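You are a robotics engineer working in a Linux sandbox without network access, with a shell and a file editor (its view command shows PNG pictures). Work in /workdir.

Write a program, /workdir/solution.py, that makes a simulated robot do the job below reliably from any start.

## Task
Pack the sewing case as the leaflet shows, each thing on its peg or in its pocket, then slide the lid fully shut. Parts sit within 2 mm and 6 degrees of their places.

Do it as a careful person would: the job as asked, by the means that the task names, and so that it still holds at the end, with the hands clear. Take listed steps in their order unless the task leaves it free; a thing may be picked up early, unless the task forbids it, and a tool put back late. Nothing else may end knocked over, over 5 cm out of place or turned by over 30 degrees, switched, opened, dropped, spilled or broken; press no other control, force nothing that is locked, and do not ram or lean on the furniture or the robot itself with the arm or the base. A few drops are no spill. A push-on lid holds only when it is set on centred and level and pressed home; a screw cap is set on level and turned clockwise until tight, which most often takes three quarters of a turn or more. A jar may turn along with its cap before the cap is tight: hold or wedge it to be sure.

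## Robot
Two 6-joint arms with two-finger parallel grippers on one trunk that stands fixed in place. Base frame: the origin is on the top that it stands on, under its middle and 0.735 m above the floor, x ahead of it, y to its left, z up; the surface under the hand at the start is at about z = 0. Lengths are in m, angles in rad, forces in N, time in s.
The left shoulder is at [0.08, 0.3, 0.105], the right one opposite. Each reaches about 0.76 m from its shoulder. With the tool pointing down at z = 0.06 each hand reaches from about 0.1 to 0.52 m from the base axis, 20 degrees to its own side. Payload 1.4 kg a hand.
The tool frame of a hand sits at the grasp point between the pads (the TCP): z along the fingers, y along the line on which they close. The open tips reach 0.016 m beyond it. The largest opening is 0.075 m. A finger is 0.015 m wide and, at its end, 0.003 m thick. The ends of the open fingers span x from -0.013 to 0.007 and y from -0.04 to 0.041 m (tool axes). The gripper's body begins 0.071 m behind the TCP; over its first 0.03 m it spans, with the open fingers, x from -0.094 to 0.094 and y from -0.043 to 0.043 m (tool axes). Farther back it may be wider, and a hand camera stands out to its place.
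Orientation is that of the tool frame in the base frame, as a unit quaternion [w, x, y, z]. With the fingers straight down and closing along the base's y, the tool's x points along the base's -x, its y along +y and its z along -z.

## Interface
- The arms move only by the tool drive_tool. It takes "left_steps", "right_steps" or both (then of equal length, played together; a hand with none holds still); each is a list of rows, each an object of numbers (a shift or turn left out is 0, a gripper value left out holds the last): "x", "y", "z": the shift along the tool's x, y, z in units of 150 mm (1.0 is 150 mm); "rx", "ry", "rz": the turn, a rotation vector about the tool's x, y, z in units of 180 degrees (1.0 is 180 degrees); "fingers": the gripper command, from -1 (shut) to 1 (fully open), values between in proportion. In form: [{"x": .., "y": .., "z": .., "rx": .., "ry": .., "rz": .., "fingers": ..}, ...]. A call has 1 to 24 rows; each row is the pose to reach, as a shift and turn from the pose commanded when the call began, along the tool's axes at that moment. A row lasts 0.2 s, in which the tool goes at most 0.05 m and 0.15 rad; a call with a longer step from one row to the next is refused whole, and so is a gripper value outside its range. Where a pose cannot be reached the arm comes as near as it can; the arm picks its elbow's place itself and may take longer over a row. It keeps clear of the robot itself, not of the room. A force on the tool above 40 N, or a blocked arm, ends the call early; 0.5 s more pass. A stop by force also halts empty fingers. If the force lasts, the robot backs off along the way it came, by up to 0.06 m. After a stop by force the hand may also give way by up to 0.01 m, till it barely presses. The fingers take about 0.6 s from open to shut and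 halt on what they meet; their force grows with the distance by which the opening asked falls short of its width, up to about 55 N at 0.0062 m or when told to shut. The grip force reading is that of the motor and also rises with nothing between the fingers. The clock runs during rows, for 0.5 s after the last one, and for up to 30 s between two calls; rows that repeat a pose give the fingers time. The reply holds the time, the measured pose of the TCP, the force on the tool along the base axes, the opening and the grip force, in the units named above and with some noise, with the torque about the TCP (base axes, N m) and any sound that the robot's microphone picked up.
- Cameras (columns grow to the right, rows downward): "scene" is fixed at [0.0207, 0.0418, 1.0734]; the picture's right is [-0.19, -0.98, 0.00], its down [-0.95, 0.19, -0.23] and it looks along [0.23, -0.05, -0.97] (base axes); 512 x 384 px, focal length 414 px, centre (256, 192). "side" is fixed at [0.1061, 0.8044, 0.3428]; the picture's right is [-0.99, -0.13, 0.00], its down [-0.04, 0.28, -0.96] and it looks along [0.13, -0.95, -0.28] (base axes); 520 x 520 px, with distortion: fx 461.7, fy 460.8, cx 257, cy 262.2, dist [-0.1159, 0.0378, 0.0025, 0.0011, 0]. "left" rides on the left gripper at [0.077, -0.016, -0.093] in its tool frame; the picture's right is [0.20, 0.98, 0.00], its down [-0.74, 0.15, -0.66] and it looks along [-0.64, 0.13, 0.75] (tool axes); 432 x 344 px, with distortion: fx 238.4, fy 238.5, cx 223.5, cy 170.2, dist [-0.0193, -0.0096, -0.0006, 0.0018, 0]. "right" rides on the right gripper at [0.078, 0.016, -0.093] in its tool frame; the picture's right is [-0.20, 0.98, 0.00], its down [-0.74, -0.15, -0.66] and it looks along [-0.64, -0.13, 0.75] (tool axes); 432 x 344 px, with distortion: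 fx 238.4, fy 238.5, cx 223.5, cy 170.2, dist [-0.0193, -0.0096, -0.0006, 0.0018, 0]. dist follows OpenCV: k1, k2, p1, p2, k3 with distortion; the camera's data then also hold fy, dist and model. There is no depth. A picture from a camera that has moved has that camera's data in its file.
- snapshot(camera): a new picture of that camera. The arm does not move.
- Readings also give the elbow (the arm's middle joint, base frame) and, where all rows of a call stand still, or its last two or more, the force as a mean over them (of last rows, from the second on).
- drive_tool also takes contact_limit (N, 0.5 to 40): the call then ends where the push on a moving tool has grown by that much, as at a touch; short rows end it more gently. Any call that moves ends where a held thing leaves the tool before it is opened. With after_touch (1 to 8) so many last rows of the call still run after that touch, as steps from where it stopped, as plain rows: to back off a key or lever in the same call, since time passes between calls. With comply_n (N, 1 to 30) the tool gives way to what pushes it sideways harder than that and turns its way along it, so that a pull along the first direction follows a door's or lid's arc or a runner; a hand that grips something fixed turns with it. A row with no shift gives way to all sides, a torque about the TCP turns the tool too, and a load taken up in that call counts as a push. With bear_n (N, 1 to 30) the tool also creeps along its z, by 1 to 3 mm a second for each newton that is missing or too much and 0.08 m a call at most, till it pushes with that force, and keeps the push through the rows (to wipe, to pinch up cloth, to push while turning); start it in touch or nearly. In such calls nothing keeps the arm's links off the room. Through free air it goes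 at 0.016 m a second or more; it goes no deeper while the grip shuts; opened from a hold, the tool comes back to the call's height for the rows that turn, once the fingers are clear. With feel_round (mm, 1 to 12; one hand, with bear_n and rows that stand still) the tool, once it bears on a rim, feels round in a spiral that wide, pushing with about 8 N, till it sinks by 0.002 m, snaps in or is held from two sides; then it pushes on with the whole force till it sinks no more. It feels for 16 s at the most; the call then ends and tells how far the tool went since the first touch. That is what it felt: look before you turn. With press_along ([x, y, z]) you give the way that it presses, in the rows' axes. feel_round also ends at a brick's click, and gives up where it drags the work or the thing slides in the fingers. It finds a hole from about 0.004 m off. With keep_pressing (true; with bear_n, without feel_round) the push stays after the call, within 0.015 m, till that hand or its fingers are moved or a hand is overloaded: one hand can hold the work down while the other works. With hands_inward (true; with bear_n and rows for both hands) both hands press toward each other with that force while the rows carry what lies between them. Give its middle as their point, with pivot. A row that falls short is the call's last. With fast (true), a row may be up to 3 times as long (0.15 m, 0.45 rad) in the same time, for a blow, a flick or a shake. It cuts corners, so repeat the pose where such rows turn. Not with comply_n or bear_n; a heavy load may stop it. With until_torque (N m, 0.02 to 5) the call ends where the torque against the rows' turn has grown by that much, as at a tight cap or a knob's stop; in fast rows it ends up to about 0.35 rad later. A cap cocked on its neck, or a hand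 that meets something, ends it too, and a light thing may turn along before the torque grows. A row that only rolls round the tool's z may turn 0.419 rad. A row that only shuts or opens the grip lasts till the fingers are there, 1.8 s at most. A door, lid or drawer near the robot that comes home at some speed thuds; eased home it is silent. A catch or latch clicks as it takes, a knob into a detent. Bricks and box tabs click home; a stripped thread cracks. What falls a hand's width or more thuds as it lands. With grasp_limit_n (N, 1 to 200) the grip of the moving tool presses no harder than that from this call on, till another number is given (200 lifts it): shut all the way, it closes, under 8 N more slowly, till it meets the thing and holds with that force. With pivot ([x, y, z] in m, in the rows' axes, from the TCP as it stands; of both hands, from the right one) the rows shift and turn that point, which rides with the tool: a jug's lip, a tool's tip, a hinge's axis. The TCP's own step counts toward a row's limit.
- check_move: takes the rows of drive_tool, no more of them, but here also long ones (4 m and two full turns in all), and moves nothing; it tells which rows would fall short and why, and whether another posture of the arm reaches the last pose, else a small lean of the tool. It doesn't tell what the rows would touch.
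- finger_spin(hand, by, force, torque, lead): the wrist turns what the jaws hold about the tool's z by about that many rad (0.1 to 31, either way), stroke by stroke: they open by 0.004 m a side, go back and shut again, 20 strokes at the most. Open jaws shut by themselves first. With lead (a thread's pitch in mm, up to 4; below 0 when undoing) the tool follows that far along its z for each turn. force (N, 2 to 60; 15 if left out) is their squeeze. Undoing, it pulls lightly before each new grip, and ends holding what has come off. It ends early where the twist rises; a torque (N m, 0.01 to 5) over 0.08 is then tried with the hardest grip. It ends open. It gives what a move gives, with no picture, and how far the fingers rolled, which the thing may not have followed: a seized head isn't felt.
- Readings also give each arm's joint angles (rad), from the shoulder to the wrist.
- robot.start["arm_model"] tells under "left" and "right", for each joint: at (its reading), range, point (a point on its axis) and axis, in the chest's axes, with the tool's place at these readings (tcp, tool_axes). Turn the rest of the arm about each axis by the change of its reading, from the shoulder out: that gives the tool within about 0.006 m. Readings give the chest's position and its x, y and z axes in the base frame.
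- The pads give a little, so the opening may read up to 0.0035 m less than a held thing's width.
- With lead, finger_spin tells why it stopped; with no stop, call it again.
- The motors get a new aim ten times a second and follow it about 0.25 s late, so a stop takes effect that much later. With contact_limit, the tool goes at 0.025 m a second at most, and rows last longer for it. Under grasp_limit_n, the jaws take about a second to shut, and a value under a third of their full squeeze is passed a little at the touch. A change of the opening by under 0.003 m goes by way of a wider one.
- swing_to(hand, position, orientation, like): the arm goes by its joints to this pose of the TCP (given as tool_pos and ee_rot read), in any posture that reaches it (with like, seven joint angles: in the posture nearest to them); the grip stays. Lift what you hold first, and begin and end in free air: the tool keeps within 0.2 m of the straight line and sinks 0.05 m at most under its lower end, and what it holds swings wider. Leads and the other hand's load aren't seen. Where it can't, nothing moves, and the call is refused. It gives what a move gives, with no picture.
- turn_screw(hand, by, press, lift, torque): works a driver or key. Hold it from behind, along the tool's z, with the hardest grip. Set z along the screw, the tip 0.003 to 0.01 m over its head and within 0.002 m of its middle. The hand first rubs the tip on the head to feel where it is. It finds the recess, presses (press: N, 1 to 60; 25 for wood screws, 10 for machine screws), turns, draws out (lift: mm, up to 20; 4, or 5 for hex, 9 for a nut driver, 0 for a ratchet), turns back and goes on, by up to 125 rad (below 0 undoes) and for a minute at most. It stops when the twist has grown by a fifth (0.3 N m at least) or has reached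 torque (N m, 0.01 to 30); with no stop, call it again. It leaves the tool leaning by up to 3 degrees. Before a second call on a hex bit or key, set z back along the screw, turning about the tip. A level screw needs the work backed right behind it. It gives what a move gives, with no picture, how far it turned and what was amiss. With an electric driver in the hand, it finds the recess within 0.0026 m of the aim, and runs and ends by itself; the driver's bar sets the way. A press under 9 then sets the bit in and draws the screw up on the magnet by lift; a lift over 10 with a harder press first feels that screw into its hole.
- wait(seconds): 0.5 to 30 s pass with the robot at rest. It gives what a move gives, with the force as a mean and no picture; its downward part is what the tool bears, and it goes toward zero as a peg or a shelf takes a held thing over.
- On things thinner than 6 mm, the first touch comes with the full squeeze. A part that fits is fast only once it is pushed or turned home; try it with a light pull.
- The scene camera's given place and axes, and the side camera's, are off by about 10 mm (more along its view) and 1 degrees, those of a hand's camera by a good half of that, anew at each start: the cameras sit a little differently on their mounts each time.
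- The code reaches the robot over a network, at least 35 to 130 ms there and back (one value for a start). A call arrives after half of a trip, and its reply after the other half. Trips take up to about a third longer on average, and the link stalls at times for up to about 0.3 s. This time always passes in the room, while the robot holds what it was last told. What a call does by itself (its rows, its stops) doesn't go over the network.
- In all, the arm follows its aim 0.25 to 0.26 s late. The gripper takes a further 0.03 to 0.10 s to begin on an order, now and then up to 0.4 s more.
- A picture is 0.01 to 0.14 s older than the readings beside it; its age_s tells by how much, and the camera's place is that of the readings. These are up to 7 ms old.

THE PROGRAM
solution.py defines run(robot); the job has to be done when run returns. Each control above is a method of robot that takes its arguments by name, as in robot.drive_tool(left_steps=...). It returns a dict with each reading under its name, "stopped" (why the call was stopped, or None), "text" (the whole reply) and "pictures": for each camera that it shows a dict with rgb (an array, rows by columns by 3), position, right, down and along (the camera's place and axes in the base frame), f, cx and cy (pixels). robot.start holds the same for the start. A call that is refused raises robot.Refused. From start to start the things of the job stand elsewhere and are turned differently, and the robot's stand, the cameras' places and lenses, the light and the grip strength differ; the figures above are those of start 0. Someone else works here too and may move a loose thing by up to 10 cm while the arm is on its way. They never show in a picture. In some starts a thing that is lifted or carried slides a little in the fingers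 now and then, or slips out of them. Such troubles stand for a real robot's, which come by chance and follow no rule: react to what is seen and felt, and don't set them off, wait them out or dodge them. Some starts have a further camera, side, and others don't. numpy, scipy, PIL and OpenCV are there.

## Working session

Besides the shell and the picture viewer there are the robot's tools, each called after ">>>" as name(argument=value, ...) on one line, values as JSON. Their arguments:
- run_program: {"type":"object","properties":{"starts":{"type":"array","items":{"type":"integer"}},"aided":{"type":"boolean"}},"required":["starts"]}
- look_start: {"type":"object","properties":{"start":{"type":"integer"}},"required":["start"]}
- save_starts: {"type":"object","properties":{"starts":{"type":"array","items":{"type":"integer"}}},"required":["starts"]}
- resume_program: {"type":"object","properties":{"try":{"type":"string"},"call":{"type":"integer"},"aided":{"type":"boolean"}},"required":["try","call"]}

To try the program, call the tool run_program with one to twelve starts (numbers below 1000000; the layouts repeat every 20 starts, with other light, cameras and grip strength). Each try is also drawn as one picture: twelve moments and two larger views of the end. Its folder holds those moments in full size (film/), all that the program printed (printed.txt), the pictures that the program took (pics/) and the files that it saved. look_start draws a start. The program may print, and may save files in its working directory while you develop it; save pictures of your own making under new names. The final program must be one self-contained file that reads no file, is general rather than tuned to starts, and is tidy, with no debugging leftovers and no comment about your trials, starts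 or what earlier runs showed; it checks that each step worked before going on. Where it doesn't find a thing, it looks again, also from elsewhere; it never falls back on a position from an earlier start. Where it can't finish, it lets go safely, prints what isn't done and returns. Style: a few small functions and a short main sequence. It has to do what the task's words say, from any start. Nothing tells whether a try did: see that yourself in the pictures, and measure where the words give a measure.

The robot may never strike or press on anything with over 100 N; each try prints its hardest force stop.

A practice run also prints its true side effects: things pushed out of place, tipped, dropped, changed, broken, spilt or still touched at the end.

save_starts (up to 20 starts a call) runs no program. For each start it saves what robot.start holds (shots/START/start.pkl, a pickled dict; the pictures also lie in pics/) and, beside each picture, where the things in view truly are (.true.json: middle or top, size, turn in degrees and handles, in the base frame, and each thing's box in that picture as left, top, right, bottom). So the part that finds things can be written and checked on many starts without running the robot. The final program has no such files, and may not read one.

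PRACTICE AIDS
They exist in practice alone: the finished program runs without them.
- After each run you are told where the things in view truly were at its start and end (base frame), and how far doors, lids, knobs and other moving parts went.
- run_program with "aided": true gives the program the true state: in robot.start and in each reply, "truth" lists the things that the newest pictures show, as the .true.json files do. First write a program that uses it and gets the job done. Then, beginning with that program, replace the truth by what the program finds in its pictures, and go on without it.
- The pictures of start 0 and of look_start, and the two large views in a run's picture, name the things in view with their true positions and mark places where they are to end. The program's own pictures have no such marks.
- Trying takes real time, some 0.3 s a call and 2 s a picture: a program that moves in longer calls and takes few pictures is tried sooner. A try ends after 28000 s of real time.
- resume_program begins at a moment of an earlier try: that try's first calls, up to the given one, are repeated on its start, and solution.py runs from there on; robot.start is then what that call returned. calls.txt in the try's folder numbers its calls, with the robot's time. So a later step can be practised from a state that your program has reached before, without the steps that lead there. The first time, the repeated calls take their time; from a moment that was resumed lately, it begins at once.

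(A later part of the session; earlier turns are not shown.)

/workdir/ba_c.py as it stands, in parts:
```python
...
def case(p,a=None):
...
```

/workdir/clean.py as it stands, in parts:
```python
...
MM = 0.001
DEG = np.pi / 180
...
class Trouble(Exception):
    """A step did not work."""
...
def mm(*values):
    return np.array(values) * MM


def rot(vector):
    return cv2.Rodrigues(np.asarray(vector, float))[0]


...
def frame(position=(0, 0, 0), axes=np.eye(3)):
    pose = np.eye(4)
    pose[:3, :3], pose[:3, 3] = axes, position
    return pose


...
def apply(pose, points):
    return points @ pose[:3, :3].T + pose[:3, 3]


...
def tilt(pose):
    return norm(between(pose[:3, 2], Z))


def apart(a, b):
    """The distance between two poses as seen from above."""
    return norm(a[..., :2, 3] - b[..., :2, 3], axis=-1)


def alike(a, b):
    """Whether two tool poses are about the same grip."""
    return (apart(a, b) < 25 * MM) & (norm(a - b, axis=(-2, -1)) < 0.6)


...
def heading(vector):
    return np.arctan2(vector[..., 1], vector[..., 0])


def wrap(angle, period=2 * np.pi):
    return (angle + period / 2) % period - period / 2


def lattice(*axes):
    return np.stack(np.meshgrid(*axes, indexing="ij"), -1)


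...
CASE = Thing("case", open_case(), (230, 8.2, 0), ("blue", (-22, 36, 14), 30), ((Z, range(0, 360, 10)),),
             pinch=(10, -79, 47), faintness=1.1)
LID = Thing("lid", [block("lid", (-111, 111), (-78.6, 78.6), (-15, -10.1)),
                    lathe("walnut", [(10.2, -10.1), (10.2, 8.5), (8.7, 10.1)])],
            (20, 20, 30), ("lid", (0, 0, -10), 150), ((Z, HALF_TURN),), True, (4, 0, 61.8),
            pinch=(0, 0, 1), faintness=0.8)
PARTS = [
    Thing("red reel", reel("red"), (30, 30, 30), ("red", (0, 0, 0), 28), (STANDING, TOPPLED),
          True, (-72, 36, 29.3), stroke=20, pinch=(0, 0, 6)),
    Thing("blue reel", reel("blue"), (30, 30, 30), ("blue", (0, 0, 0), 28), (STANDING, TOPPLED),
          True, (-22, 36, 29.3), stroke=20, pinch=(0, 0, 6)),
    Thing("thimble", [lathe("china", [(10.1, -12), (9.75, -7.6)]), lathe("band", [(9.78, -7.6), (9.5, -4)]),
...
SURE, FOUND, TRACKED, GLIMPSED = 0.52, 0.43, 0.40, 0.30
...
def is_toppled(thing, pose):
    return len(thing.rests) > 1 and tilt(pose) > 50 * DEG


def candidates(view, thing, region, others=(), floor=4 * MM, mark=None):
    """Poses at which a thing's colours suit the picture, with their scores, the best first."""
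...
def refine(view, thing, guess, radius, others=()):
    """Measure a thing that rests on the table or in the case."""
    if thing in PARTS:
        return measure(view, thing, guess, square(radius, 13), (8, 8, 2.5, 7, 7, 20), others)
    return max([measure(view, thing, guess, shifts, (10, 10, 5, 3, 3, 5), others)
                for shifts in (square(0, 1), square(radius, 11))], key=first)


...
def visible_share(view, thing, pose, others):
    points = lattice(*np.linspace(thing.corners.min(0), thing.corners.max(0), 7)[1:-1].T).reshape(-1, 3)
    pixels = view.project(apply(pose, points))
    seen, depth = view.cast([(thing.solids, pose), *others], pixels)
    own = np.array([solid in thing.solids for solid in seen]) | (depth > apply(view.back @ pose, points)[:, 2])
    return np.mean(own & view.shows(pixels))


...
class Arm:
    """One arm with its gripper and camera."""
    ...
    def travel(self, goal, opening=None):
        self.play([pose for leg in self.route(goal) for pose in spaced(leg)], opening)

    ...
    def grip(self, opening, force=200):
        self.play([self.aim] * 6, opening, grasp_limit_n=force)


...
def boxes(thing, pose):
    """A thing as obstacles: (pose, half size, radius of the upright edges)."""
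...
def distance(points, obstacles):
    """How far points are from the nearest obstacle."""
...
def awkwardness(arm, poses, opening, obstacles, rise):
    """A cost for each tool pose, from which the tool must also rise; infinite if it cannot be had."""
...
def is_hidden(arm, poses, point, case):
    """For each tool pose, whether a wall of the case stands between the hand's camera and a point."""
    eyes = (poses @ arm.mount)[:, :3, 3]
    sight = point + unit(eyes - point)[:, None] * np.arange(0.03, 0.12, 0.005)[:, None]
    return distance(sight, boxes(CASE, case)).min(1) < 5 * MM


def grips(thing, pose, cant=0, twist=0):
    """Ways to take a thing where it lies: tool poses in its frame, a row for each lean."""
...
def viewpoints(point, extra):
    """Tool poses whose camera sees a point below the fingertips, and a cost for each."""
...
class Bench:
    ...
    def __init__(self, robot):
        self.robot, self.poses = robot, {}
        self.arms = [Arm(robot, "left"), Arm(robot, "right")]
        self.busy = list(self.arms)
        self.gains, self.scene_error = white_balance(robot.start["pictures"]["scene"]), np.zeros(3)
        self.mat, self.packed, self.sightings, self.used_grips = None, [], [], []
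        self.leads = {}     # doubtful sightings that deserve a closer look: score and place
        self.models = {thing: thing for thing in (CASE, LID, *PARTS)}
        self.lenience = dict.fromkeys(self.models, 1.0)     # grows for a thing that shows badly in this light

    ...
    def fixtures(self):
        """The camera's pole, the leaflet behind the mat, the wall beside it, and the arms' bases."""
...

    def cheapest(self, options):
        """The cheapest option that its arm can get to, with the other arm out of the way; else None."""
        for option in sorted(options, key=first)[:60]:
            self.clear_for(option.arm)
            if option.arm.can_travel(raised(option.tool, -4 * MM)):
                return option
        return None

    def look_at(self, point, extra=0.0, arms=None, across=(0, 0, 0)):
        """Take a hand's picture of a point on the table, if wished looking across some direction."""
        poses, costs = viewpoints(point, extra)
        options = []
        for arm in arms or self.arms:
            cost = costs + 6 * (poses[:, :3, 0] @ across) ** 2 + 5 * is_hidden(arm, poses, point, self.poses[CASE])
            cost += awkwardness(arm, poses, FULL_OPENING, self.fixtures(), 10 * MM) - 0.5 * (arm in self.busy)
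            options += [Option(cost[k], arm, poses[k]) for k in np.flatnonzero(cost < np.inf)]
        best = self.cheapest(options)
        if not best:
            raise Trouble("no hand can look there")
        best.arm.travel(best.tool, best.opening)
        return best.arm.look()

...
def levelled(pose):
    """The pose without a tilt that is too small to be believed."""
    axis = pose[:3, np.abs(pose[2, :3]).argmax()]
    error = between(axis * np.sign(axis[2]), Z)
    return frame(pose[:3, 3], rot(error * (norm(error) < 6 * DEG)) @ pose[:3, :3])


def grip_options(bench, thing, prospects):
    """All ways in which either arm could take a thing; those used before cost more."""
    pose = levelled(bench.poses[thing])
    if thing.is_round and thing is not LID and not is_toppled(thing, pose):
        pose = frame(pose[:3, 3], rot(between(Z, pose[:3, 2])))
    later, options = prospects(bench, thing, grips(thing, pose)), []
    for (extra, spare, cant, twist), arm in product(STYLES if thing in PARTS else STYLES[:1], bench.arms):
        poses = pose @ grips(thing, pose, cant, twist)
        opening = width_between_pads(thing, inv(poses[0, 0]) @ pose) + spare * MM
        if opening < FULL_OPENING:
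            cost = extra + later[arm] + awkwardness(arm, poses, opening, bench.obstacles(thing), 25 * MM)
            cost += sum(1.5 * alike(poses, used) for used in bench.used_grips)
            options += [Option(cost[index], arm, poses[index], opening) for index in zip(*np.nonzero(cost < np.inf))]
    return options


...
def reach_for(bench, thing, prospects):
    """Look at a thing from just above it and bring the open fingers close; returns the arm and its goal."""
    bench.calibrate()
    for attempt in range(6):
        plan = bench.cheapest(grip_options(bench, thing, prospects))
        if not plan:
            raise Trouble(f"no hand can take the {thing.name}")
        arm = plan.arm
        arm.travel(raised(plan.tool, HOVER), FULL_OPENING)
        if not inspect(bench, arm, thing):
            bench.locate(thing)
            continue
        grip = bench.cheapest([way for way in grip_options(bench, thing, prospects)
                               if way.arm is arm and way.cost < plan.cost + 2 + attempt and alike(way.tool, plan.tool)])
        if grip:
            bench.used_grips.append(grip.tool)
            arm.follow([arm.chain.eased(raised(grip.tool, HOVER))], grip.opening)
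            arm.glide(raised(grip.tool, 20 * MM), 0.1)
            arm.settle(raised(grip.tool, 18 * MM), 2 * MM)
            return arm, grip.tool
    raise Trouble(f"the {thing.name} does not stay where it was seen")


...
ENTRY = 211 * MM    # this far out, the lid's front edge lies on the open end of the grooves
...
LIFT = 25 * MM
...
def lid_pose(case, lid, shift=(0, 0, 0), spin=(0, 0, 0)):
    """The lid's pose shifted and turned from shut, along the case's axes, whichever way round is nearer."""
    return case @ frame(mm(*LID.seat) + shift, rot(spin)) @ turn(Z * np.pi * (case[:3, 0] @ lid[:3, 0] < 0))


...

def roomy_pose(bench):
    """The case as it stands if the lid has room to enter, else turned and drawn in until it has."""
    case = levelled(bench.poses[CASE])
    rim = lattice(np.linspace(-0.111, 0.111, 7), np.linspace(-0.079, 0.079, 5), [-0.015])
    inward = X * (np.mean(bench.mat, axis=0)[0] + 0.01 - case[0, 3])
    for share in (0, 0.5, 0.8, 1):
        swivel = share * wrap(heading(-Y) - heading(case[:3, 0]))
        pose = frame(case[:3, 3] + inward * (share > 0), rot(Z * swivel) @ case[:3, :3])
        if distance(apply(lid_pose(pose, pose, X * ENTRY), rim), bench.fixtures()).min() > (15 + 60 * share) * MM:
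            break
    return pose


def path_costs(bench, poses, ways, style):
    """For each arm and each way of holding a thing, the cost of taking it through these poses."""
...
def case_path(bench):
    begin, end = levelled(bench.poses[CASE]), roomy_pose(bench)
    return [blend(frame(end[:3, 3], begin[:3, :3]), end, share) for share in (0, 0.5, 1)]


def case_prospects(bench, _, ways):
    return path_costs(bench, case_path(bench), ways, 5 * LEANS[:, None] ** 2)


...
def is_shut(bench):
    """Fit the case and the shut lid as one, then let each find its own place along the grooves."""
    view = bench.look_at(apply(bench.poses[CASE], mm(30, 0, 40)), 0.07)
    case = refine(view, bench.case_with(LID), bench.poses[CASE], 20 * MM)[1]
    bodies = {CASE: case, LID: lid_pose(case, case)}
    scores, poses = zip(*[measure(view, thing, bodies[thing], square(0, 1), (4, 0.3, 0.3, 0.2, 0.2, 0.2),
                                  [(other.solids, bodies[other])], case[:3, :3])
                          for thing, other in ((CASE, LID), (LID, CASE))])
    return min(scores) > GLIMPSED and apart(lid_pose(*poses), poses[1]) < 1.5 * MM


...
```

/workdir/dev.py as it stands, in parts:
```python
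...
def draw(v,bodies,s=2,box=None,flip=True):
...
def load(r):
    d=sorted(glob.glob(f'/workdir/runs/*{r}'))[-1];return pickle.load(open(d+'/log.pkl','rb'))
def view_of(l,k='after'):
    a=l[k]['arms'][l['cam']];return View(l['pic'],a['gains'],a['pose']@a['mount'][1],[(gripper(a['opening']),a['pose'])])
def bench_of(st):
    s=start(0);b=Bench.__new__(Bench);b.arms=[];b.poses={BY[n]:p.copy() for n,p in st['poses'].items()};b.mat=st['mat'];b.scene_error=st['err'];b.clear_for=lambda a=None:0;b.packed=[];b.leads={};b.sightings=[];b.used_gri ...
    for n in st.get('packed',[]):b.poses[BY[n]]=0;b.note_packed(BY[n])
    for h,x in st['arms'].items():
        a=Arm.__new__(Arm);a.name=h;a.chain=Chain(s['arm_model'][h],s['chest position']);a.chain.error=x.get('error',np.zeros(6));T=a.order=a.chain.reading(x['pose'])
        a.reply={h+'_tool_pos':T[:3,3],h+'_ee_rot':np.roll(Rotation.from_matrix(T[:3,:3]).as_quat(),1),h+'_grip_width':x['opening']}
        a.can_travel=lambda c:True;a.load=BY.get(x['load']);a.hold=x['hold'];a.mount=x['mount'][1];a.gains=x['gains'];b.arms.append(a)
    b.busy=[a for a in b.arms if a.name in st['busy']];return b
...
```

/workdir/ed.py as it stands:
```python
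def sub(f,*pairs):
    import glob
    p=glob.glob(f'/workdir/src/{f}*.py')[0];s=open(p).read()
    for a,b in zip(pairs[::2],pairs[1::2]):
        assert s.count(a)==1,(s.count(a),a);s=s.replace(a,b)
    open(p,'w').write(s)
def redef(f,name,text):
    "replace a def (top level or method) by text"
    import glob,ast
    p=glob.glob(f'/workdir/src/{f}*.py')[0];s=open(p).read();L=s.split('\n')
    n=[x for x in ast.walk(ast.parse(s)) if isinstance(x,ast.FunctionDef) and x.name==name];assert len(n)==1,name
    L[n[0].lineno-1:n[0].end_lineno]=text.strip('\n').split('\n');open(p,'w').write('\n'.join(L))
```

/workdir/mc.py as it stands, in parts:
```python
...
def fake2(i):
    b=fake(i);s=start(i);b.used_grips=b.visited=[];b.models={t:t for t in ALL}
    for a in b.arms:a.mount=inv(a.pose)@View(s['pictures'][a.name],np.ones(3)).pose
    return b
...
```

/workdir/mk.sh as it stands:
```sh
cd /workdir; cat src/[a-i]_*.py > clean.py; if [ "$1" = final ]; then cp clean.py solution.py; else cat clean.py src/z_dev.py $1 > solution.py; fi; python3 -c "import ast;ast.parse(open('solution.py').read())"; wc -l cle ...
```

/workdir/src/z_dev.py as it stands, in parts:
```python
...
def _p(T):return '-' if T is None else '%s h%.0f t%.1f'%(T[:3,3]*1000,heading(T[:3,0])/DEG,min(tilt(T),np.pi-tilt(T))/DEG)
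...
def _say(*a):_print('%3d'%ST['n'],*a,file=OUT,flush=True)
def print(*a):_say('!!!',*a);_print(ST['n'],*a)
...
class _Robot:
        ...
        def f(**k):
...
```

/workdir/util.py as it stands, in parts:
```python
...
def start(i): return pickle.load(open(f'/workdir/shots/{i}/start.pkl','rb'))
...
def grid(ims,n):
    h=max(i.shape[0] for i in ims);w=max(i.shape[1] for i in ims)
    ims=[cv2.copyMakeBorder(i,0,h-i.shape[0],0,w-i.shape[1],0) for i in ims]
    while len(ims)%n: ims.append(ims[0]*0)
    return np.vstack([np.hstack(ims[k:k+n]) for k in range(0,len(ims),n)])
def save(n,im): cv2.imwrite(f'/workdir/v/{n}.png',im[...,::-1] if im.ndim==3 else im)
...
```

```bash
cd /workdir && cat > t.py <<'E'
from mc import *
np.set_printoptions(precision=2,suppress=True,linewidth=160)
for i,xy in((10,None),(10,(.39,-.072)),(17,None),(17,(.415,-.105))):
    b=fake2(i)
    for p in PARTS:b.poses.pop(p,None)
    b.packed=list(PARTS)
    if xy:b.poses[CASE][:2,3]=xy
    print(i,b.poses[CASE][:2,3],heading(b.poses[CASE][:3,0])/DEG,'lid',b.poses[LID][:2,3],heading(b.poses[LID][:3,0])/DEG,'mat',b.mat,'to',roomy_pose(b)[:2,3],heading(roomy_pose(b)[:3,0])/DEG)
    ways=grips(CASE,b.poses[CASE]);a=b.arms[1]
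    for pose in [b.poses[CASE]]+case_path(b):print('   ',awkwardness(a,pose@ways,.025,b.fixtures(),LIFT).T.ravel())
    print('  L ',case_prospects(b,0,ways)[b.arms[0]].T.ravel())
E
OMP_NUM_THREADS=1 python3 t.py
```

```text
10 [ 0.39 -0.01] 0.0 lid [ 0.4 -0.3] 105.0 mat (array([ 0.19, -0.36]), array([0.52, 0.34])) to [ 0.36 -0.01] -90.0
    [0.19 0.03 0.03 0.03 0.03  inf  inf  inf  inf  inf  inf  inf  inf  inf  inf  inf  inf  inf]
    [0.07 0.03 0.03 0.04 0.04  inf  inf  inf  inf  inf  inf  inf  inf  inf  inf  inf  inf  inf]
    [0.19 0.22 0.25 0.28 0.33 0.17 0.16 0.16 0.23 0.23 0.26 0.3  0.38 0.59 0.21 0.18 0.16 0.14]
    [ inf  inf  inf  inf  inf  inf  inf  inf  inf 0.05 0.04 0.05 0.05 0.05 0.76  inf  inf  inf]
  L  [ inf  inf 0.95 1.5  2.32  inf  inf  inf  inf  inf  inf  inf  inf  inf  inf  inf  inf  inf]
10 [ 0.39 -0.07] 0.0 lid [ 0.4 -0.3] 105.0 mat (array([ 0.19, -0.36]), array([0.52, 0.34])) to [ 0.36 -0.07] -90.0
    [0.06 0.02 0.02 0.02 0.02  inf  inf  inf  inf  inf  inf  inf  inf  inf  inf  inf  inf  inf]
    [0.03 0.02 0.02 0.02 0.02 1.12  inf  inf  inf  inf  inf  inf  inf  inf  inf  inf  inf  inf]
    [0.15 0.17 0.2  0.23 0.26 0.13 0.13 0.19 0.52 0.27 0.31 0.4  1.09  inf 0.24 0.21 0.18 0.16]
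    [ inf  inf  inf  inf  inf  inf  inf 1.55 0.91 0.05 0.06 0.07 0.07 0.08 0.12 1.6   inf  inf]
  L  [ inf  inf  inf  inf 2.37  inf  inf  inf  inf  inf  inf  inf  inf  inf  inf  inf  inf  inf]
17 [ 0.39 -0.01] 0.0 lid [ 0.4  -0.42] -88.0 mat (array([ 0.19, -0.48]), array([0.51, 0.22])) to [ 0.36 -0.01] -90.0
    [0.23 0.03 0.03 0.03 0.03  inf  inf  inf  inf  inf  inf  inf  inf  inf  inf  inf  inf  inf]
    [0.07 0.03 0.04 0.04 0.04  inf  inf  inf  inf  inf  inf  inf  inf  inf  inf  inf  inf  inf]
    [0.2  0.22 0.25 0.29 0.34 0.17 0.16 0.16 0.21 0.23 0.26 0.3  0.37 0.54 0.2  0.18 0.16 0.14]
    [ inf  inf  inf  inf  inf  inf  inf  inf  inf 0.05 0.04 0.05 0.05 0.05 0.85  inf  inf  inf]
  L  [ inf  inf 0.82 1.5  2.32  inf  inf  inf  inf  inf  inf  inf  inf  inf  inf  inf  inf  inf]
17 [ 0.41 -0.1 ] 0.0 lid [ 0.4  -0.42] -88.0 mat (array([ 0.19, -0.48]), array([0.51, 0.22])) to [ 0.36 -0.1 ] -90.0
    [0.09 0.01 0.01 0.01 0.01  inf  inf  inf  inf  inf  inf  inf  inf  inf  inf  inf  inf  inf]
    [0.02 0.01 0.01 0.01 0.01 0.6   inf  inf  inf  inf  inf  inf  inf  inf  inf  inf  inf  inf]
    [0.13 0.15 0.17 0.2  0.23 0.11 0.12 0.25 0.91 0.3  0.37 0.78  inf  inf 0.26 0.23 0.2  0.17]
    [ inf  inf  inf  inf  inf  inf 0.72 0.41 0.35 0.06 0.07 0.08 0.09 0.1  0.08 0.44  inf  inf]
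  L  [inf inf inf inf inf inf inf inf inf inf inf inf inf inf inf inf inf inf]
```

```bash
cd /workdir && grep -h "is_shut" runs/027_*/trace.txt; grep -A16 "is_shut False" runs/027_start71/trace.txt | cut -c1-130; grep -c "lower_in False" runs/027_*/trace.txt | tr '\n' ' ' | sed 's/runs.027_//g;s/.trace.txt//g'; grep "seated.*False\|LOGERR" runs/027_*/trace.txt | cut -c1-150; grep -h "seated.*True" runs/027_*/trace.txt | sed 's/.*seated //' | awk -F' True ' '{split($2,a," "); if(!($1 in m)||a[1]<m[$1])m[$1]=a[1]} END{for(k in m)print k,m[k]}'
```

```text
272  is_shut True 0.37 0.37 [-0.5  0.  -0. ] felt gap 0.0
305  is_shut True 0.61 0.56 [-0.  -0.   0.1] felt gap 0.0
312  is_shut True 0.60 0.56 [-0.2 -0.  -0. ] felt gap 0.0
338  is_shut True 0.60 0.61 [ 0.5 -0.  -0. ] felt gap 0.0
362  is_shut True 0.51 0.60 [-0.3  0.3 -0.2] felt gap 0.0
304  is_shut True 0.41 0.64 [-0.2  0.1  0.1] felt gap 0.0
308  is_shut True 0.63 0.51 [-0.1  0.   0.1] felt gap 0.0
358  is_shut True 0.42 0.62 [-0.7  0.1  0. ] felt gap 0.0
315  is_shut True 0.65 0.68 [ 0.  -0.1  0.1] felt gap 0.0
267  is_shut False 0.38 0.50 [-1.6  0.1  0. ] felt gap 0.0
288  is_shut True 0.40 0.65 [-0.4  0.1  0.1] felt gap 0.0
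320  is_shut True 0.69 0.67 [-0.1 -0.   0.1] felt gap 0.0
267  is_shut False 0.38 0.50 [-1.6  0.1  0. ] felt gap 0.0
267 !!! Trying again: the lid is not seen shut
267 locate case
270 pic 52 right
270 locate lid
273 pic 53 right
273   spot lid True 0.62 [360.8  34.8  67. ] h-90 t0.2
273 cal [ 0.1  0.7 -0.6  0.6 -0.1 -3.2] [ 0.1  0.6 -0.2  0.4  1.   0.9] [357.2  38.1   6.1] h-90 t0.2
275  grip left [359.2  34.8  76.9] h-180 t10.0 open 36 cost 0.4
277 pic 54 left
277   track lid True 0.67 [356.7  33.6  67.4] h-90 t0.2
278  grip left [355.1  33.6  77.2] h180 t10.0 open 36 cost 0.4
284     miss [14.9  0.3 -5. ] [-0.3 -1.7 -0.3] F [2.2, -5.7, -0.4]
288 pic 55 left
288  is_shut True 0.40 0.65 [-0.4  0.1  0.1] felt gap 0.0
289 END pics 56 cpu 75
start60:0 start61:0 start62:1 start63:0 start64:2 start65:1 start66:0 start67:1 start68:0 start69:0 start71:0 start72:0 runs/027_start62/trace.txt:252   seated needle case False 0.52 [ 0.4 -1.3 -0.7] h0 t2.1
runs/027_start64/trace.txt:286   seated needle case False 0.39 [-0.3 -0.1 -0.1] h0 t0.6
tape 0.56
thimble 0.67
red reel 0.56
wax 0.87
blue reel 0.54
pincushion 0.52
needle case 0.45
```

```bash
cd /workdir && grep -h -A7 "seated needle case False" runs/027_*/trace.txt | cut -c1-120; cat > shutb.py <<'E'
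from dev import *
np.set_printoptions(precision=1,suppress=True,linewidth=160)
I=[]
for r in sys.argv[1:]:
    for k,l in enumerate(load(r)['log']):
        if 'is_shut' not in l['why']:continue
        b=bench_of(l['before']);v=view_of(l,'before');b.look_at=lambda *a,**k:v;M=[];m0=measure
        def measure(*a,**k):M.append(m0(*a,**k));return M[-1]
        ok=is_shut(b);measure=m0;(s1,c),(s2,d)=M[-2:]
        print(r,k,ok,[round(float(m[0]),2) for m in M],(inv(c)@d)[:3,3]*1000-LID.seat,'shift',(c-b.poses[CASE])[:3,3]*1000,'tilt %.1f'%(tilt(c)/DEG))
        if min(s1,s2)<.45 or not ok:I.append(cv2.resize(draw(v,[(CASE.solids,c),(LID.solids,d)]),None,fx=.7,fy=.7,interpolation=cv2.INTER_AREA))
if I:save(grid(I[:4],2),'v/a.png') if 0 else cv2.imwrite('v/a.png',np.vstack([np.hstack((I+[0*I[0]]*3)[i:i+2]) for i in range(0,min(4,len(I)),2)])[...,::-1])
E
OMP_NUM_THREADS=1 python3 shutb.py 027_start61 027_start71 027_start66
```

```text
252   seated needle case False 0.52 [ 0.4 -1.3 -0.7] h0 t2.1
255 pic 45 right
255   track case True 0.55 [387.8 -82.9   5.7] h-90 t0.4
255   seated needle case True 0.50 [-0. -0. -0.] h-0 t0.9
258 pic 46 right
258   track case True 0.62 [389.9 -84.3   6.3] h-90 t0.2
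258   seated needle case True 0.58 [ 0.2 -0.  -0.1] h-0 t1.2
258 ===== lid cpu 80
--
286   seated needle case False 0.39 [-0.3 -0.1 -0.1] h0 t0.6
289 pic 51 left
289   track case True 0.57 [333.8 121.7   6. ] h-89 t0.3
289   seated needle case True 0.45 [ 0.3 -0.1  0. ] h-0 t0.4
292 pic 52 left
292   track case True 0.57 [335.7 122.5   7.7] h-89 t0.0
292   seated needle case True 0.50 [-0.  -0.1 -0. ] h-0 t0.9
292 ===== lid cpu 89Traceback (most recent call last):
  File "/workdir/shutb.py", line 9, in <module>
    ok=is_shut(b);measure=m0;(s1,c),(s2,d)=M[-2:]
                             ^^^^^^^^^^^^^
ValueError: not enough values to unpack (expected 2, got 0)
```

View /workdir/v/a.png

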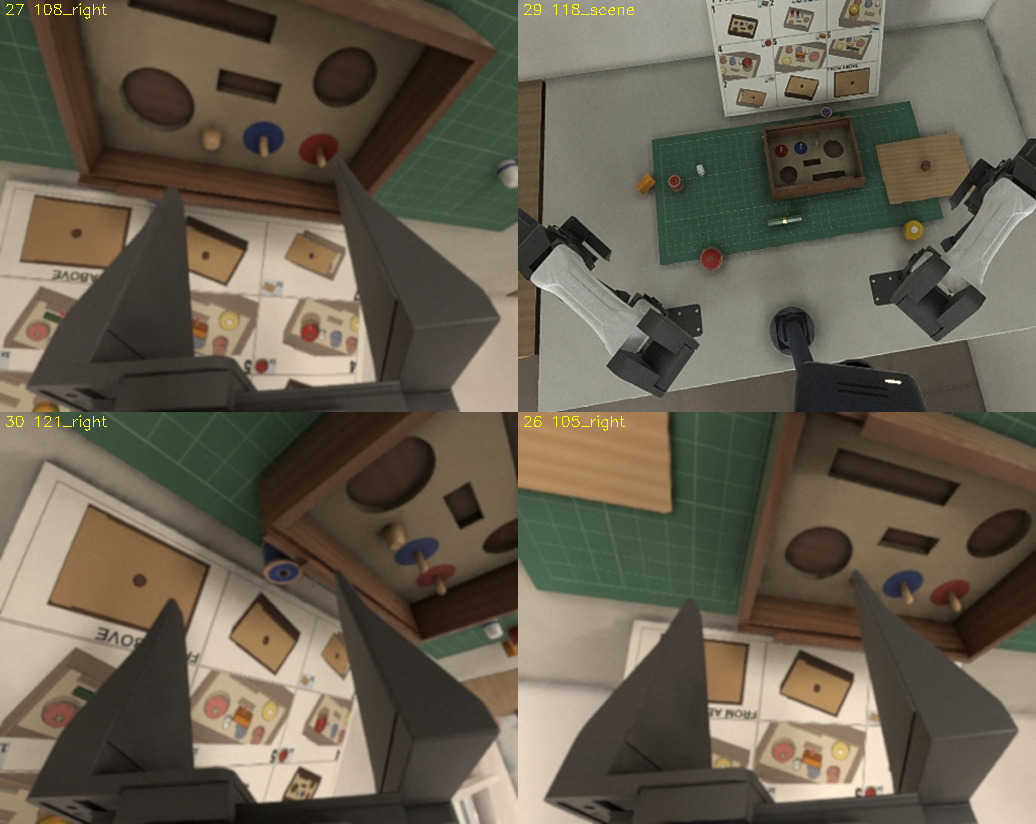

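```bash
cd /workdir && sed -i 's/^from dev import \*/from dev import *\nimport dev/; s/def measure(\*a/def mm_(*a/; s/ok=is_shut(b);measure=m0/dev.measure=mm_;ok=is_shut(b);dev.measure=m0/' shutb.py && OMP_NUM_THREADS=1 python3 shutb.py 027_start61 027_start71 027_start66
```

```text
027_start61 52 True [0.38, 0.38, 0.37, 0.37] [-0.5  0.  -0. ] shift [ 1.1 -2.   2.5] tilt 0.3
027_start71 51 False [0.55, 0.55, 0.38, 0.5] [-1.6  0.1  0. ] shift [ 2.8 -1.6  0.7] tilt 0.2
027_start71 55 True [0.57, 0.56, 0.4, 0.65] [-0.4  0.1  0.1] shift [1.5 1.7 1.5] tilt 0.1
027_start66 53 True [0.58, 0.58, 0.41, 0.64] [-0.2  0.1  0.1] shift [ 2.7 -0.4  1.3] tilt 0.2
```

View /workdir/v/a.png

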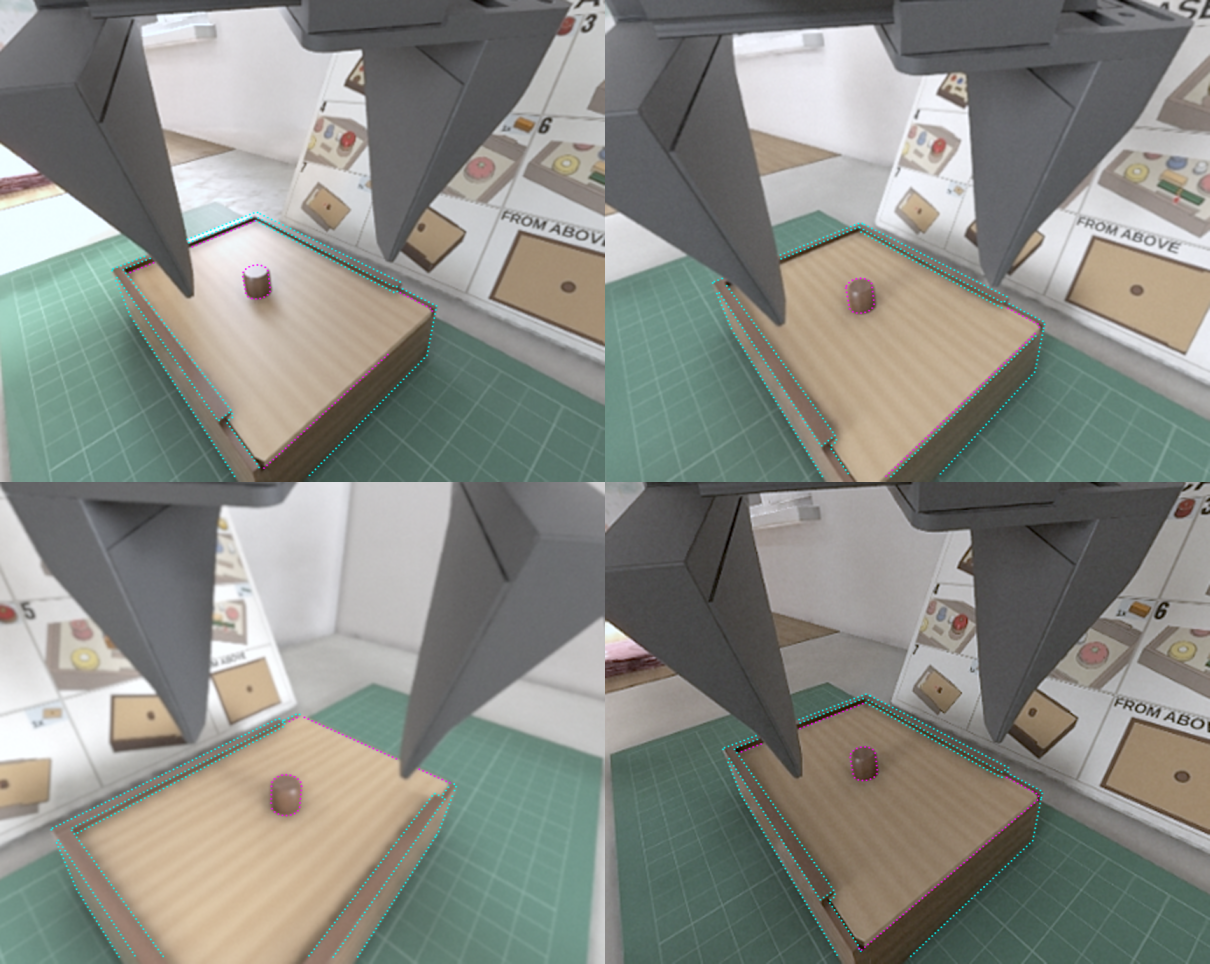

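```bash
cd /workdir && grep -l "left the tool" runs/*/trace.txt | tr '\n' ' '; for f in $(grep -l "left the tool" runs/02[2-9]*/trace.txt); do echo $f; grep -B3 -A13 "STOPPED.*left the tool" $f | grep -v "!!!\|track case\|pic" | cut -c1-100; done
```

```text
runs/012_start2/trace.txt runs/022_start14/trace.txt runs/022_start39/trace.txt runs/023_start50/trace.txt runs/024_start52/trace.txt runs/027_start68/trace.txt runs/027_start72/trace.txt runs/022_start14/trace.txt
192   held 0.77 [-1.2  0.2 11.1] axis [-0.2 -0.1]
192  rest [281.3 136.9  31.2] h120 t0.0
194 STOPPED stopped in row 2 (left hand): the held thing left the tool; the commanded pose is now th
195 locate case
199 locate wax
202   spot wax True 0.53 [286.2 136.4  23.1] h118 t5.6
202 cal [-0.  -0.   0.3  1.1 -0.2  0.9] [-0.   0.3 -0.3  1.1  0.4  1.5] [ 411.8 -199.3    5.8] h-100
203  grip right [287.6 133.7  36.6] h-62 t20.0 open 32
205   spot wax True 0.84 [286.1 133.1  23.2] h120 t3.1
206  grip right [287.6 130.4  36.7] h-60 t20.0 open 32
220    settle 7 [-0.1 -0.2 -0.9]
--
289  grip right [ 421.2 -439.1   30.4] h127 t20.0 open 36
296    settle 2 [ 0.2  0.3 -0.9]
297  took lid w 20.9 [-0.2 -0.2  9.1] axis [-19.4  -0.6]
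298 STOPPED stopped in row 5 (right hand): the held thing left the tool; the commanded pose is now t
299 locate case
302 locate lid
305   spot lid True 0.68 [ 423.  -441.    21.3] h-7 t0.9
305 cal [-0.  -0.   0.3  1.1 -0.2  1.1] [-0.   0.2 -0.1  1.   0.4  1.3] [ 411.9 -199.2    6.2] h-99 
306  grip right [ 421.1 -438.6   30.8] h128 t20.0 open 36
308   track lid True 0.64 [ 423.5 -440.3   20.9] h-8 t0.9
309  grip right [ 421.6 -437.9   30.4] h127 t20.0 open 36
312    settle 1 [ 0.2 -0.3  0.9]
runs/022_start39/trace.txt
345  grip right [ 351.5 -344.9   29.9] h-139 t20.0 open 36
349    settle 2 [ 0.6 -0.3  1.2]
350  took lid w 21.1 [ 1.   0.7 11. ] axis [-20.   -0.4]
351 STOPPED stopped in row 5 (right hand): the held thing left the tool; the commanded pose is now t
352 locate case
355   spot case True 0.51 [357.5 -42.9   5.9] h-91 t0.3
355 locate lid
358   spot lid True 0.65 [ 355.2 -346.5   21.2] h86 t1.0
358 cal [ 1.6 -0.1  0.4 -3.3 -0.6  1.1] [-3.   1.  -0.4  3.2 -0.8 -0.2] [357.3 -42.9   5.8] h-91 t0.
359  grip right [ 352.9 -348.5   30.6] h-139 t20.0 open 36
361   spot case False 0.39 [357.3 -42.9   5.8] h-91 t0.2
--
362  grip right [ 351.3 -347.5   29.9] h-139 t20.0 open 36
365    settle 1 [-0.4  0.1 -1.7]
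366  took lid w 21.1 [-0.5 -0.4  8.4] axis [-19.9   0.3]
367 STOPPED stopped in row 5 (right hand): the held thing left the tool; the commanded pose is now t
368 locate case
371   spot case True 0.51 [357.4 -42.4   6.2] h-91 t0.3
371 locate lid
374   spot lid True 0.64 [ 349.2 -343.9   20.9] h85 t1.1
374 cal [ 1.6 -0.   0.2 -3.3 -0.6  1.2] [-2.8  1.2 -0.6  3.3 -0.8 -0.3] [356.8 -41.1   6.3] h-91 t0.
375  grip right [ 346.8 -345.9   30.3] h-140 t20.0 open 36
377   spot case False 0.38 [356.8 -41.1   6.3] h-91 t0.2
runs/023_start50/trace.txt
113  grip right [ 242.7 -241.5   32.4] h-165 t60.0 open 60 cost 0.4
117    settle 2 [-0.6  0.4  0.4]
118  took tape w 42.9 [-0.6 -0.  15.4] axis [ 0.4 -0. ]
119 STOPPED stopped in row 9 (right hand): the held thing left the tool; the commanded pose is now t
120  rest [ 329.4 -152.2   32.6] h-165 t0.0
126 locate case
129 locate tape
137   spot tape True 0.88 [ 241.5 -241.9   17.5] h0 t1.4
137 cal [ 0.8 -0.6  1.  -1.7 -1.5 -1.1] [-1.3  0.9 -0.5  2.7  0.5 -0.4] [386.6 -21.7   5.9] h-1 t0.1
138  grip right [ 241.5 -241.9   32.5] h-135 t60.0 open 60 cost 0.4
runs/024_start52/trace.txt
282  grip right [ 336.7 -289.7   26.8] h-126 t20.0 open 36 cost 0.4
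288    settle 4 [ 0.9  0.1 -0.1]
289  took lid w 21.0 [1.  0.8 9.7] axis [-20.4  -0.3]
290 STOPPED stopped in row 5 (right hand): the held thing left the tool; the commanded pose is now t
291 locate case
294 locate lid
297   spot lid True 0.67 [ 337.3 -290.    16.9] h99 t1.0
297 cal [-1.1  0.8 -0.5  1.5 -1.  -1.3] [ 0.4  0.1  0.2 -0.7  0.2  1.5] [364.9 -28.8   6. ] h-87 t0.
298  grip right [ 335.5 -292.4   26.4] h-126 t20.0 open 36 cost 1.9
300   track lid True 0.70 [ 339.3 -288.1   19. ] h99 t0.4
runs/027_start68/trace.txt
 68  grip left [217.6 -55.6  36.9] h105 t10.0 open 46 cost 0.2
 73    settle 3 [0.4 0.2 0.2]
 74  took blue reel w 29.0 [ 0.9 -0.  15.2] axis [-9.8  0. ]
 75 STOPPED stopped in row 11 (left hand): the held thing left the tool; the commanded pose is now t
 76 locate case
 79 locate blue reel
 82   spot blue reel True 0.65 [241.2 -45.1  20.5] h-3 t0.7
 82 cal [-0.6  1.8 -1.2  3.5  1.5 -0.1] [ 1.2  0.1 -0.4  0.1  0.7 -1.1] [362.9  49.7   6.7] h-89 t0.
 83  grip left [242.7 -44.7  35.3] h15 t10.0 open 46 cost 0.5
 85   spot needle case True 0.73 [227.8  55.8  15.5] h91 t0.5
 85   spot blue reel True 0.61 [240.2 -42.2  21.3] h3 t0.3
runs/027_start72/trace.txt
266  grip right [ 339.9 -288.6   28.3] h-126 t20.0 open 36 cost 0.4
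269    settle 1 [-0.  -0.6 -0.5]
270  took lid w 21.1 [-0.4  0.4  9.6] axis [-19.7  -0.1]
271 STOPPED stopped in row 5 (right hand): the held thing left the tool; the commanded pose is now t
272 locate case
275 locate lid
278   spot lid True 0.70 [ 338.8 -286.1   18.5] h99 t0.8
278 cal [-1.3  0.6 -0.2  1.7 -0.9 -1.5] [ 0.7  0.1  0.2 -1.   0.2  1.4] [364.6 -26.1   6.1] h-87 t0.
279  grip right [ 336.9 -288.5   28. ] h-126 t20.0 open 36 cost 1.9
281   spot case False 0.32 [364.6 -26.1   6.1] h-87 t0.2
```

```bash
cd /workdir && python3 - <<'E'
from ed import *
sub('i_',"""    return min(scores) > GLIMPSED and apart(lid_pose(*poses), poses[1]) < 1.5 * MM
""","""    return min(scores) > GLIMPSED and (poses[1] - lid_pose(*poses))[:3, 3] @ case[:3, 0] < 1.5 * MM
""")
redef('i_','roomy_pose','''
def roomy_pose(bench):
    """The case as it stands if the lid has room to enter, else brought between the arms and turned until it has."""
    pose = case = levelled(bench.poses[CASE])
    rim = lattice(np.linspace(-0.111, 0.111, 7), np.linspace(-0.079, 0.079, 5), [-0.015])
    spots = np.array([[np.mean(bench.mat, axis=0)[0] + 0.01, max(y, case[1, 3]), case[2, 3]] for y in mm(0, 30, 60)])
    spot = spots[distance(spots, boxes(LID, bench.poses[LID])).clip(None, 0.15).argmax()]
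    for share in (0, 0.5, 0.8, 1):
        if share:
            pose = frame(spot, rot(Z * share * wrap(heading(-Y) - heading(case[:3, 0]))) @ case[:3, :3])
        if distance(apply(lid_pose(pose, pose, X * ENTRY), rim), bench.fixtures()).min() > (15 + 60 * share) * MM:
            break
    return pose
''')
redef('d_','search','''
def ranked(view, thing, found, others):
    """Scored poses, the best first; toppled and partly hidden ones count less."""
    def weight(pose):
        share = visible_share(view, thing, pose, others) / (0.8 if thing in PARTS else 0.4)
        return min(share, 1) * (share > 0.6) * (0.85 if is_toppled(thing, pose) else 1)

    return sorted([(score * weight(pose), pose) for score, pose in found if score > 0.15], key=first, reverse=True)


def search(view, thing, region, others=(), floor=4 * MM):
    """The best pose for a thing anywhere in a region of the table, with its score."""
    poses = [pose for score, pose in ranked(view, thing, candidates(view, thing, region, others, floor), others) if score]
    poses = [pose for pose in poses if tilt(pose) < DEG][:3] + [pose for pose in poses if tilt(pose) > DEG][:4]
    found = [refine(view, thing, pose, 0.06 * thing.size[0] * MM, others) for pose in poses]
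    return max(ranked(view, thing, found, others), key=first, default=(0.0, None))
''')
sub('d_','''    poses = [pose for score, pose in ranked(view, thing, candidates(view, thing, region, others, floor), others) if score]
''','''    found = candidates(view, thing, region, others, floor)
    poses = [pose for score, pose in ranked(view, thing, found, others) if score]
''')
sub('g_',"self.mat, self.packed, self.sightings, self.used_grips = None, [], [], []\n","""self.mat, self.packed, self.sightings = None, [], []
        self.tried = []     # tool poses from which a hand has looked or gripped
""","""    def cheapest(self, options):""","""    def staleness(self, poses):
        \"\"\"A cost for doing again what was tried before.\"\"\"
        return sum(1.5 * alike(poses, pose) for pose in self.tried)

    def cheapest(self, options):""",
"""        poses, costs = viewpoints(point, extra)
        options = []
        for arm in arms or self.arms:
            cost = costs + 6 * (poses[:, :3, 0] @ across) ** 2 + 5 * is_hidden(arm, poses, point, self.poses[CASE])
""","""        poses, costs = viewpoints(point, extra)
        costs += 6 * (poses[:, :3, 0] @ across) ** 2 + self.staleness(poses)
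        options = []
        for arm in arms or self.arms:
            cost = costs + 5 * is_hidden(arm, poses, point, self.poses[CASE])
""","""        best.arm.travel(best.tool, best.opening)
""","""        self.tried.append(best.tool)
        best.arm.travel(best.tool, best.opening)
""")
sub('h_',"""            cost += sum(1.5 * alike(poses, used) for used in bench.used_grips)
""","""            cost += bench.staleness(poses)
""","bench.used_grips.append","bench.tried.append","could take a thing; those used before cost more.","could take a thing.")
E
sed -i 's/b.used_grips=\[\]/b.tried=[]/' dev.py; sed -i 's/b.used_grips=b.visited/b.tried/' mc.py; sh mk.sh; cat pb.py; cat R1 R2; export OMP_NUM_THREADS=1; python3 mc.py 10 11 & python3 mc.py 17 18; wait
```

```text
1649 clean.py
# part search benchmark on logged pictures
from dev import *
from multiprocessing import Pool
SEL=[t for t in [LID]+PARTS if os.environ.get("T","") in t.name]
def job(a):
    run,i=a;l=LOGS[run][i];v=view_of(l);b=bench_of(l['after']);b.note=lambda *a:0;out=[];tr=l['truth'];arm=l['after']['arms'][l['cam']]
    if arm['load']:
        t=BY[arm['load']]
        if t is CASE:return out
        s,h=refine_held(v,t,arm['pose'],l['before']['arms'][l['cam']]['hold'],b.others(t));return [('held',t.name,s,run,i,0)]
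    for t in SEL:
        if TN[t.name] not in tr:continue
        x=tr[TN[t.name]];c=np.array(x['centre']);near=norm(TABLE-v.pose[:3,3],axis=-1)<(.33 if t in PARTS else .6)
        if t in PARTS and (np.abs(apply(inv(b.poses[CASE]),c)[:2])<[.115,.083]).all():continue
        s,p=search(v,t,near&b.vacant(t),b.others(t))
        P=frame(c,rot(Z*(x['yaw']+90*(t.name=='needle case'))*DEG))
        vis=visible_share(v,t,P,b.others(t))>.95 and norm(c-v.pose[:3,3])<.3
        if s and norm(p[:2,3]-c[:2])<.025:out.append(('true',t.name,s,run,i,abs(tilt(p)/DEG-min(x['tilt'],abs(90-x['tilt']) if t.name=='needle case' else 999))))
        else:
            if s:out.append(('false',t.name,s,run,i,0))
            if vis:out.append(('miss',t.name,0,run,i,0))
    return out
LOGS={r:load(r)['log'] for r in sys.argv[1:]};J=[]
for r,L in LOGS.items():
    seen=[]
    for i,l in enumerate(L):
        if l['cam']=='scene':continue
        p=l['after']['arms'][l['cam']]['pose']
        if not any(norm(q[:3,3]-p[:3,3])<.015 and norm(q-p)<.15 for q in seen):seen.append(p);J.append((r,i))
with Pool(2) as p:R=sum(p.map(job,J,1),[])
for t in SEL:
    f=lambda k:sorted([r for r in R if r[:2]==(k,t.name)],key=lambda r:r[2]);w=lambda r:'%.2f@%s:%d'%(r[2],r[3].split('start')[1],r[4])
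    T=f('true');print(t.name,len(T),'med %.2f'%(T[len(T)//2][2] if T else 0),'low',*map(w,T[:3]),'| false',*map(w,f('false')[-3:]),'| miss',*[w(r)[5:] for r in f('miss')][:5],'| held',*map(w,f('held')[:2]),'| tilt',*['%d:'%r[5]+w(r) for r in T if r[5]>7][:5])
021_start9 021_start19 021_start10 022_start39 022_start17 022_start14 022_start5 023_start41 023_start42 023_start43 023_start44 023_start46 023_start50
023_start41 023_start42 023_start43 023_start44 023_start46 023_start50 024_start45 024_start47 024_start48 024_start51 024_start52 024_start53 024_start55 024_start56 024_start58 024_start59 024_start70 10 [('case', [390.0, -72.0], 'turn'), ('case', [396.0, -67.0], 'turn'), ('case', [413.0, -59.0], 'turn'), ('case', [412.0, -71.0], 'turn'), ('case', [381.0, -76.0], 'turn'), ('case', [393.0, -77.0], 'turn'), ('case', [401.0, -69.0], 'turn')]
17 [('case', [414.0, -55.0], 'turn'), ('case', [413.0, -67.0], 'turn'), ('case', [413.0, -94.0], 'turn'), ('case', [394.0, -73.0], 'turn'), ('case', [411.0, -85.0], 'turn'), ('case', [402.0, -65.0], 'turn')]
```

```bash
cd /workdir && cat > t.py <<'E'
from mc import *
np.set_printoptions(precision=1,suppress=True,linewidth=160)
for pin in((10,-79,47),(10,79,47),(-30,79,47)):
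  CASE.pinch=pin;print(pin)
  for i in(10,):
    b=fake2(i)
    for p in PARTS:b.poses.pop(p,None)
    b.packed=list(PARTS)
    for x in(.3,.35,.39,.42):
        row=[]
        for y in(-.11,-.07,-.04,-.01,.04,.09):
            b.poses[CASE][:2,3]=x,y;o=grip_options(b,CASE,case_prospects);m=min(o,key=first) if o else None
            row.append('%s%.1f(%d)'%(m.arm.name[0],m.cost,heading(roomy_pose(b)[:3,0])/DEG) if o else '--')
        print('  ',x,*row)
E
OMP_NUM_THREADS=1 python3 t.py
```

```text
(10, -79, 47)
   0.3 -- l1.7(-90) l1.0(-90) l0.9(-90) l0.6(-90) l0.4(-90)
   0.35 -- l2.5(-90) l1.6(-90) l0.9(-90) l0.6(-90) l0.3(-90)
   0.39 -- -- l2.3(-90) l1.6(-90) l0.8(-90) l0.4(-90)
   0.42 -- -- l2.4(-90) l1.6(-90) l0.8(-90) l0.7(-90)
(10, 79, 47)
   0.3 l0.9(-90) l0.9(-90) l0.9(-90) l0.9(-90) l0.8(-90) l0.4(-90)
   0.35 l0.9(-90) l0.9(-90) l0.9(-90) l0.9(-90) l0.8(-90) l0.4(-90)
   0.39 l0.9(-90) l0.9(-90) l0.9(-90) l0.9(-90) l0.8(-90) l0.4(-90)
   0.42 l0.9(-90) l0.9(-90) l0.9(-90) l0.8(-90) l0.8(-90) l0.4(-90)
(-30, 79, 47)
   0.3 l1.0(-90) l1.0(-90) l1.0(-90) l0.9(-90) l0.5(-90) l0.5(-90)
   0.35 l1.0(-90) l0.9(-90) l0.9(-90) l0.9(-90) l0.5(-90) l0.5(-90)
   0.39 l0.9(-90) l0.9(-90) l0.9(-90) l0.9(-90) l0.5(-90) l0.5(-90)
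   0.42 l0.9(-90) l0.9(-90) l0.9(-90) l0.9(-90) l0.5(-90) l0.5(-90)
```

```bash
cd /workdir && python3 - <<'E'
from ed import *
sub('b_',"pinch=(10, -79, 47)","pinch=(10, 79, 47)")
E
cat > drop.py <<'E'

# dev only: let parts fall on purpose to exercise the recovery
MAXPICS=220;_play=Arm.play;DROPPED=set()
def _dplay(a,poses,opening=None,**k):
    if 'rng' not in ST:ST['rng']=np.random.default_rng(int(np.asarray(a.robot.start['pictures']['scene']['rgb']).sum()))
    rng=ST['rng']
    if a.load in PARTS and a.load not in DROPPED and opening is None and len(poses)>9:
        DROPPED.add(a.load)
        if rng.random()<.6:
            n=int(rng.integers(3,min(len(poses),16)));_play(a,poses[:n]+[poses[n-1]]);_say('DROP',a.load.name,_p(a.pose))
            _play(a,(poses[n-1:]+poses[-1:]*3)[:3],a.opening+.005);a.grip(0,20)
            raise Trouble('dropped '+a.load.name)
    return _play(a,poses,opening,**k)
Arm.play=_dplay
E
sh mk.sh drop.py; OMP_NUM_THREADS=1 timeout 560 python3 pb.py 027_start60 027_start61 024_start55 024_start59 | cut -c1-260
```

```text
1649 clean.py
lid 37 med 0.64 low 0.17@60:6 0.30@61:39 0.30@61:19 | false 0.49@60:17 0.49@55:2 0.52@59:1 | miss 61:52 | held 0.45@61:47 0.46@61:45 | tilt 7:0.30@61:39
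red reel 9 med 0.50 low 0.31@55:6 0.40@55:14 0.45@55:7 | false 0.27@55:2 0.33@55:13 0.33@59:7 | miss | held 0.72@61:11 0.73@59:10 | tilt
blue reel 12 med 0.54 low 0.26@60:26 0.29@55:21 0.50@55:24 | false 0.14@55:19 0.19@61:3 0.51@59:1 | miss | held 0.62@59:16 0.64@59:15 | tilt 88:0.26@60:26 9:0.29@55:21 7:0.50@55:24
thimble 10 med 0.67 low 0.49@55:17 0.52@59:19 0.64@61:6 | false 0.34@60:22 0.36@55:6 0.36@55:4 | miss | held 0.63@61:20 0.73@59:20 | tilt
tape 18 med 0.80 low 0.57@59:24 0.62@60:21 0.69@59:4 | false 0.11@60:11 | miss | held 0.00@59:29 0.61@61:26 | tilt
pincushion 15 med 0.63 low 0.10@55:1 0.38@59:13 0.52@61:29 | false 0.28@59:18 0.28@60:19 0.31@60:24 | miss | held 0.64@61:30 0.65@61:31 | tilt 90:0.10@55:1
wax 12 med 0.84 low 0.37@61:28 0.48@59:7 0.48@55:5 | false 0.11@60:18 0.14@61:24 0.27@61:14 | miss | held 0.80@61:35 0.84@61:36 | tilt
needle case 18 med 0.66 low 0.41@59:5 0.56@55:17 0.57@55:5 | false 0.30@59:4 0.31@61:28 0.32@55:23 | miss | held 0.63@61:41 0.71@61:40 | tilt
```

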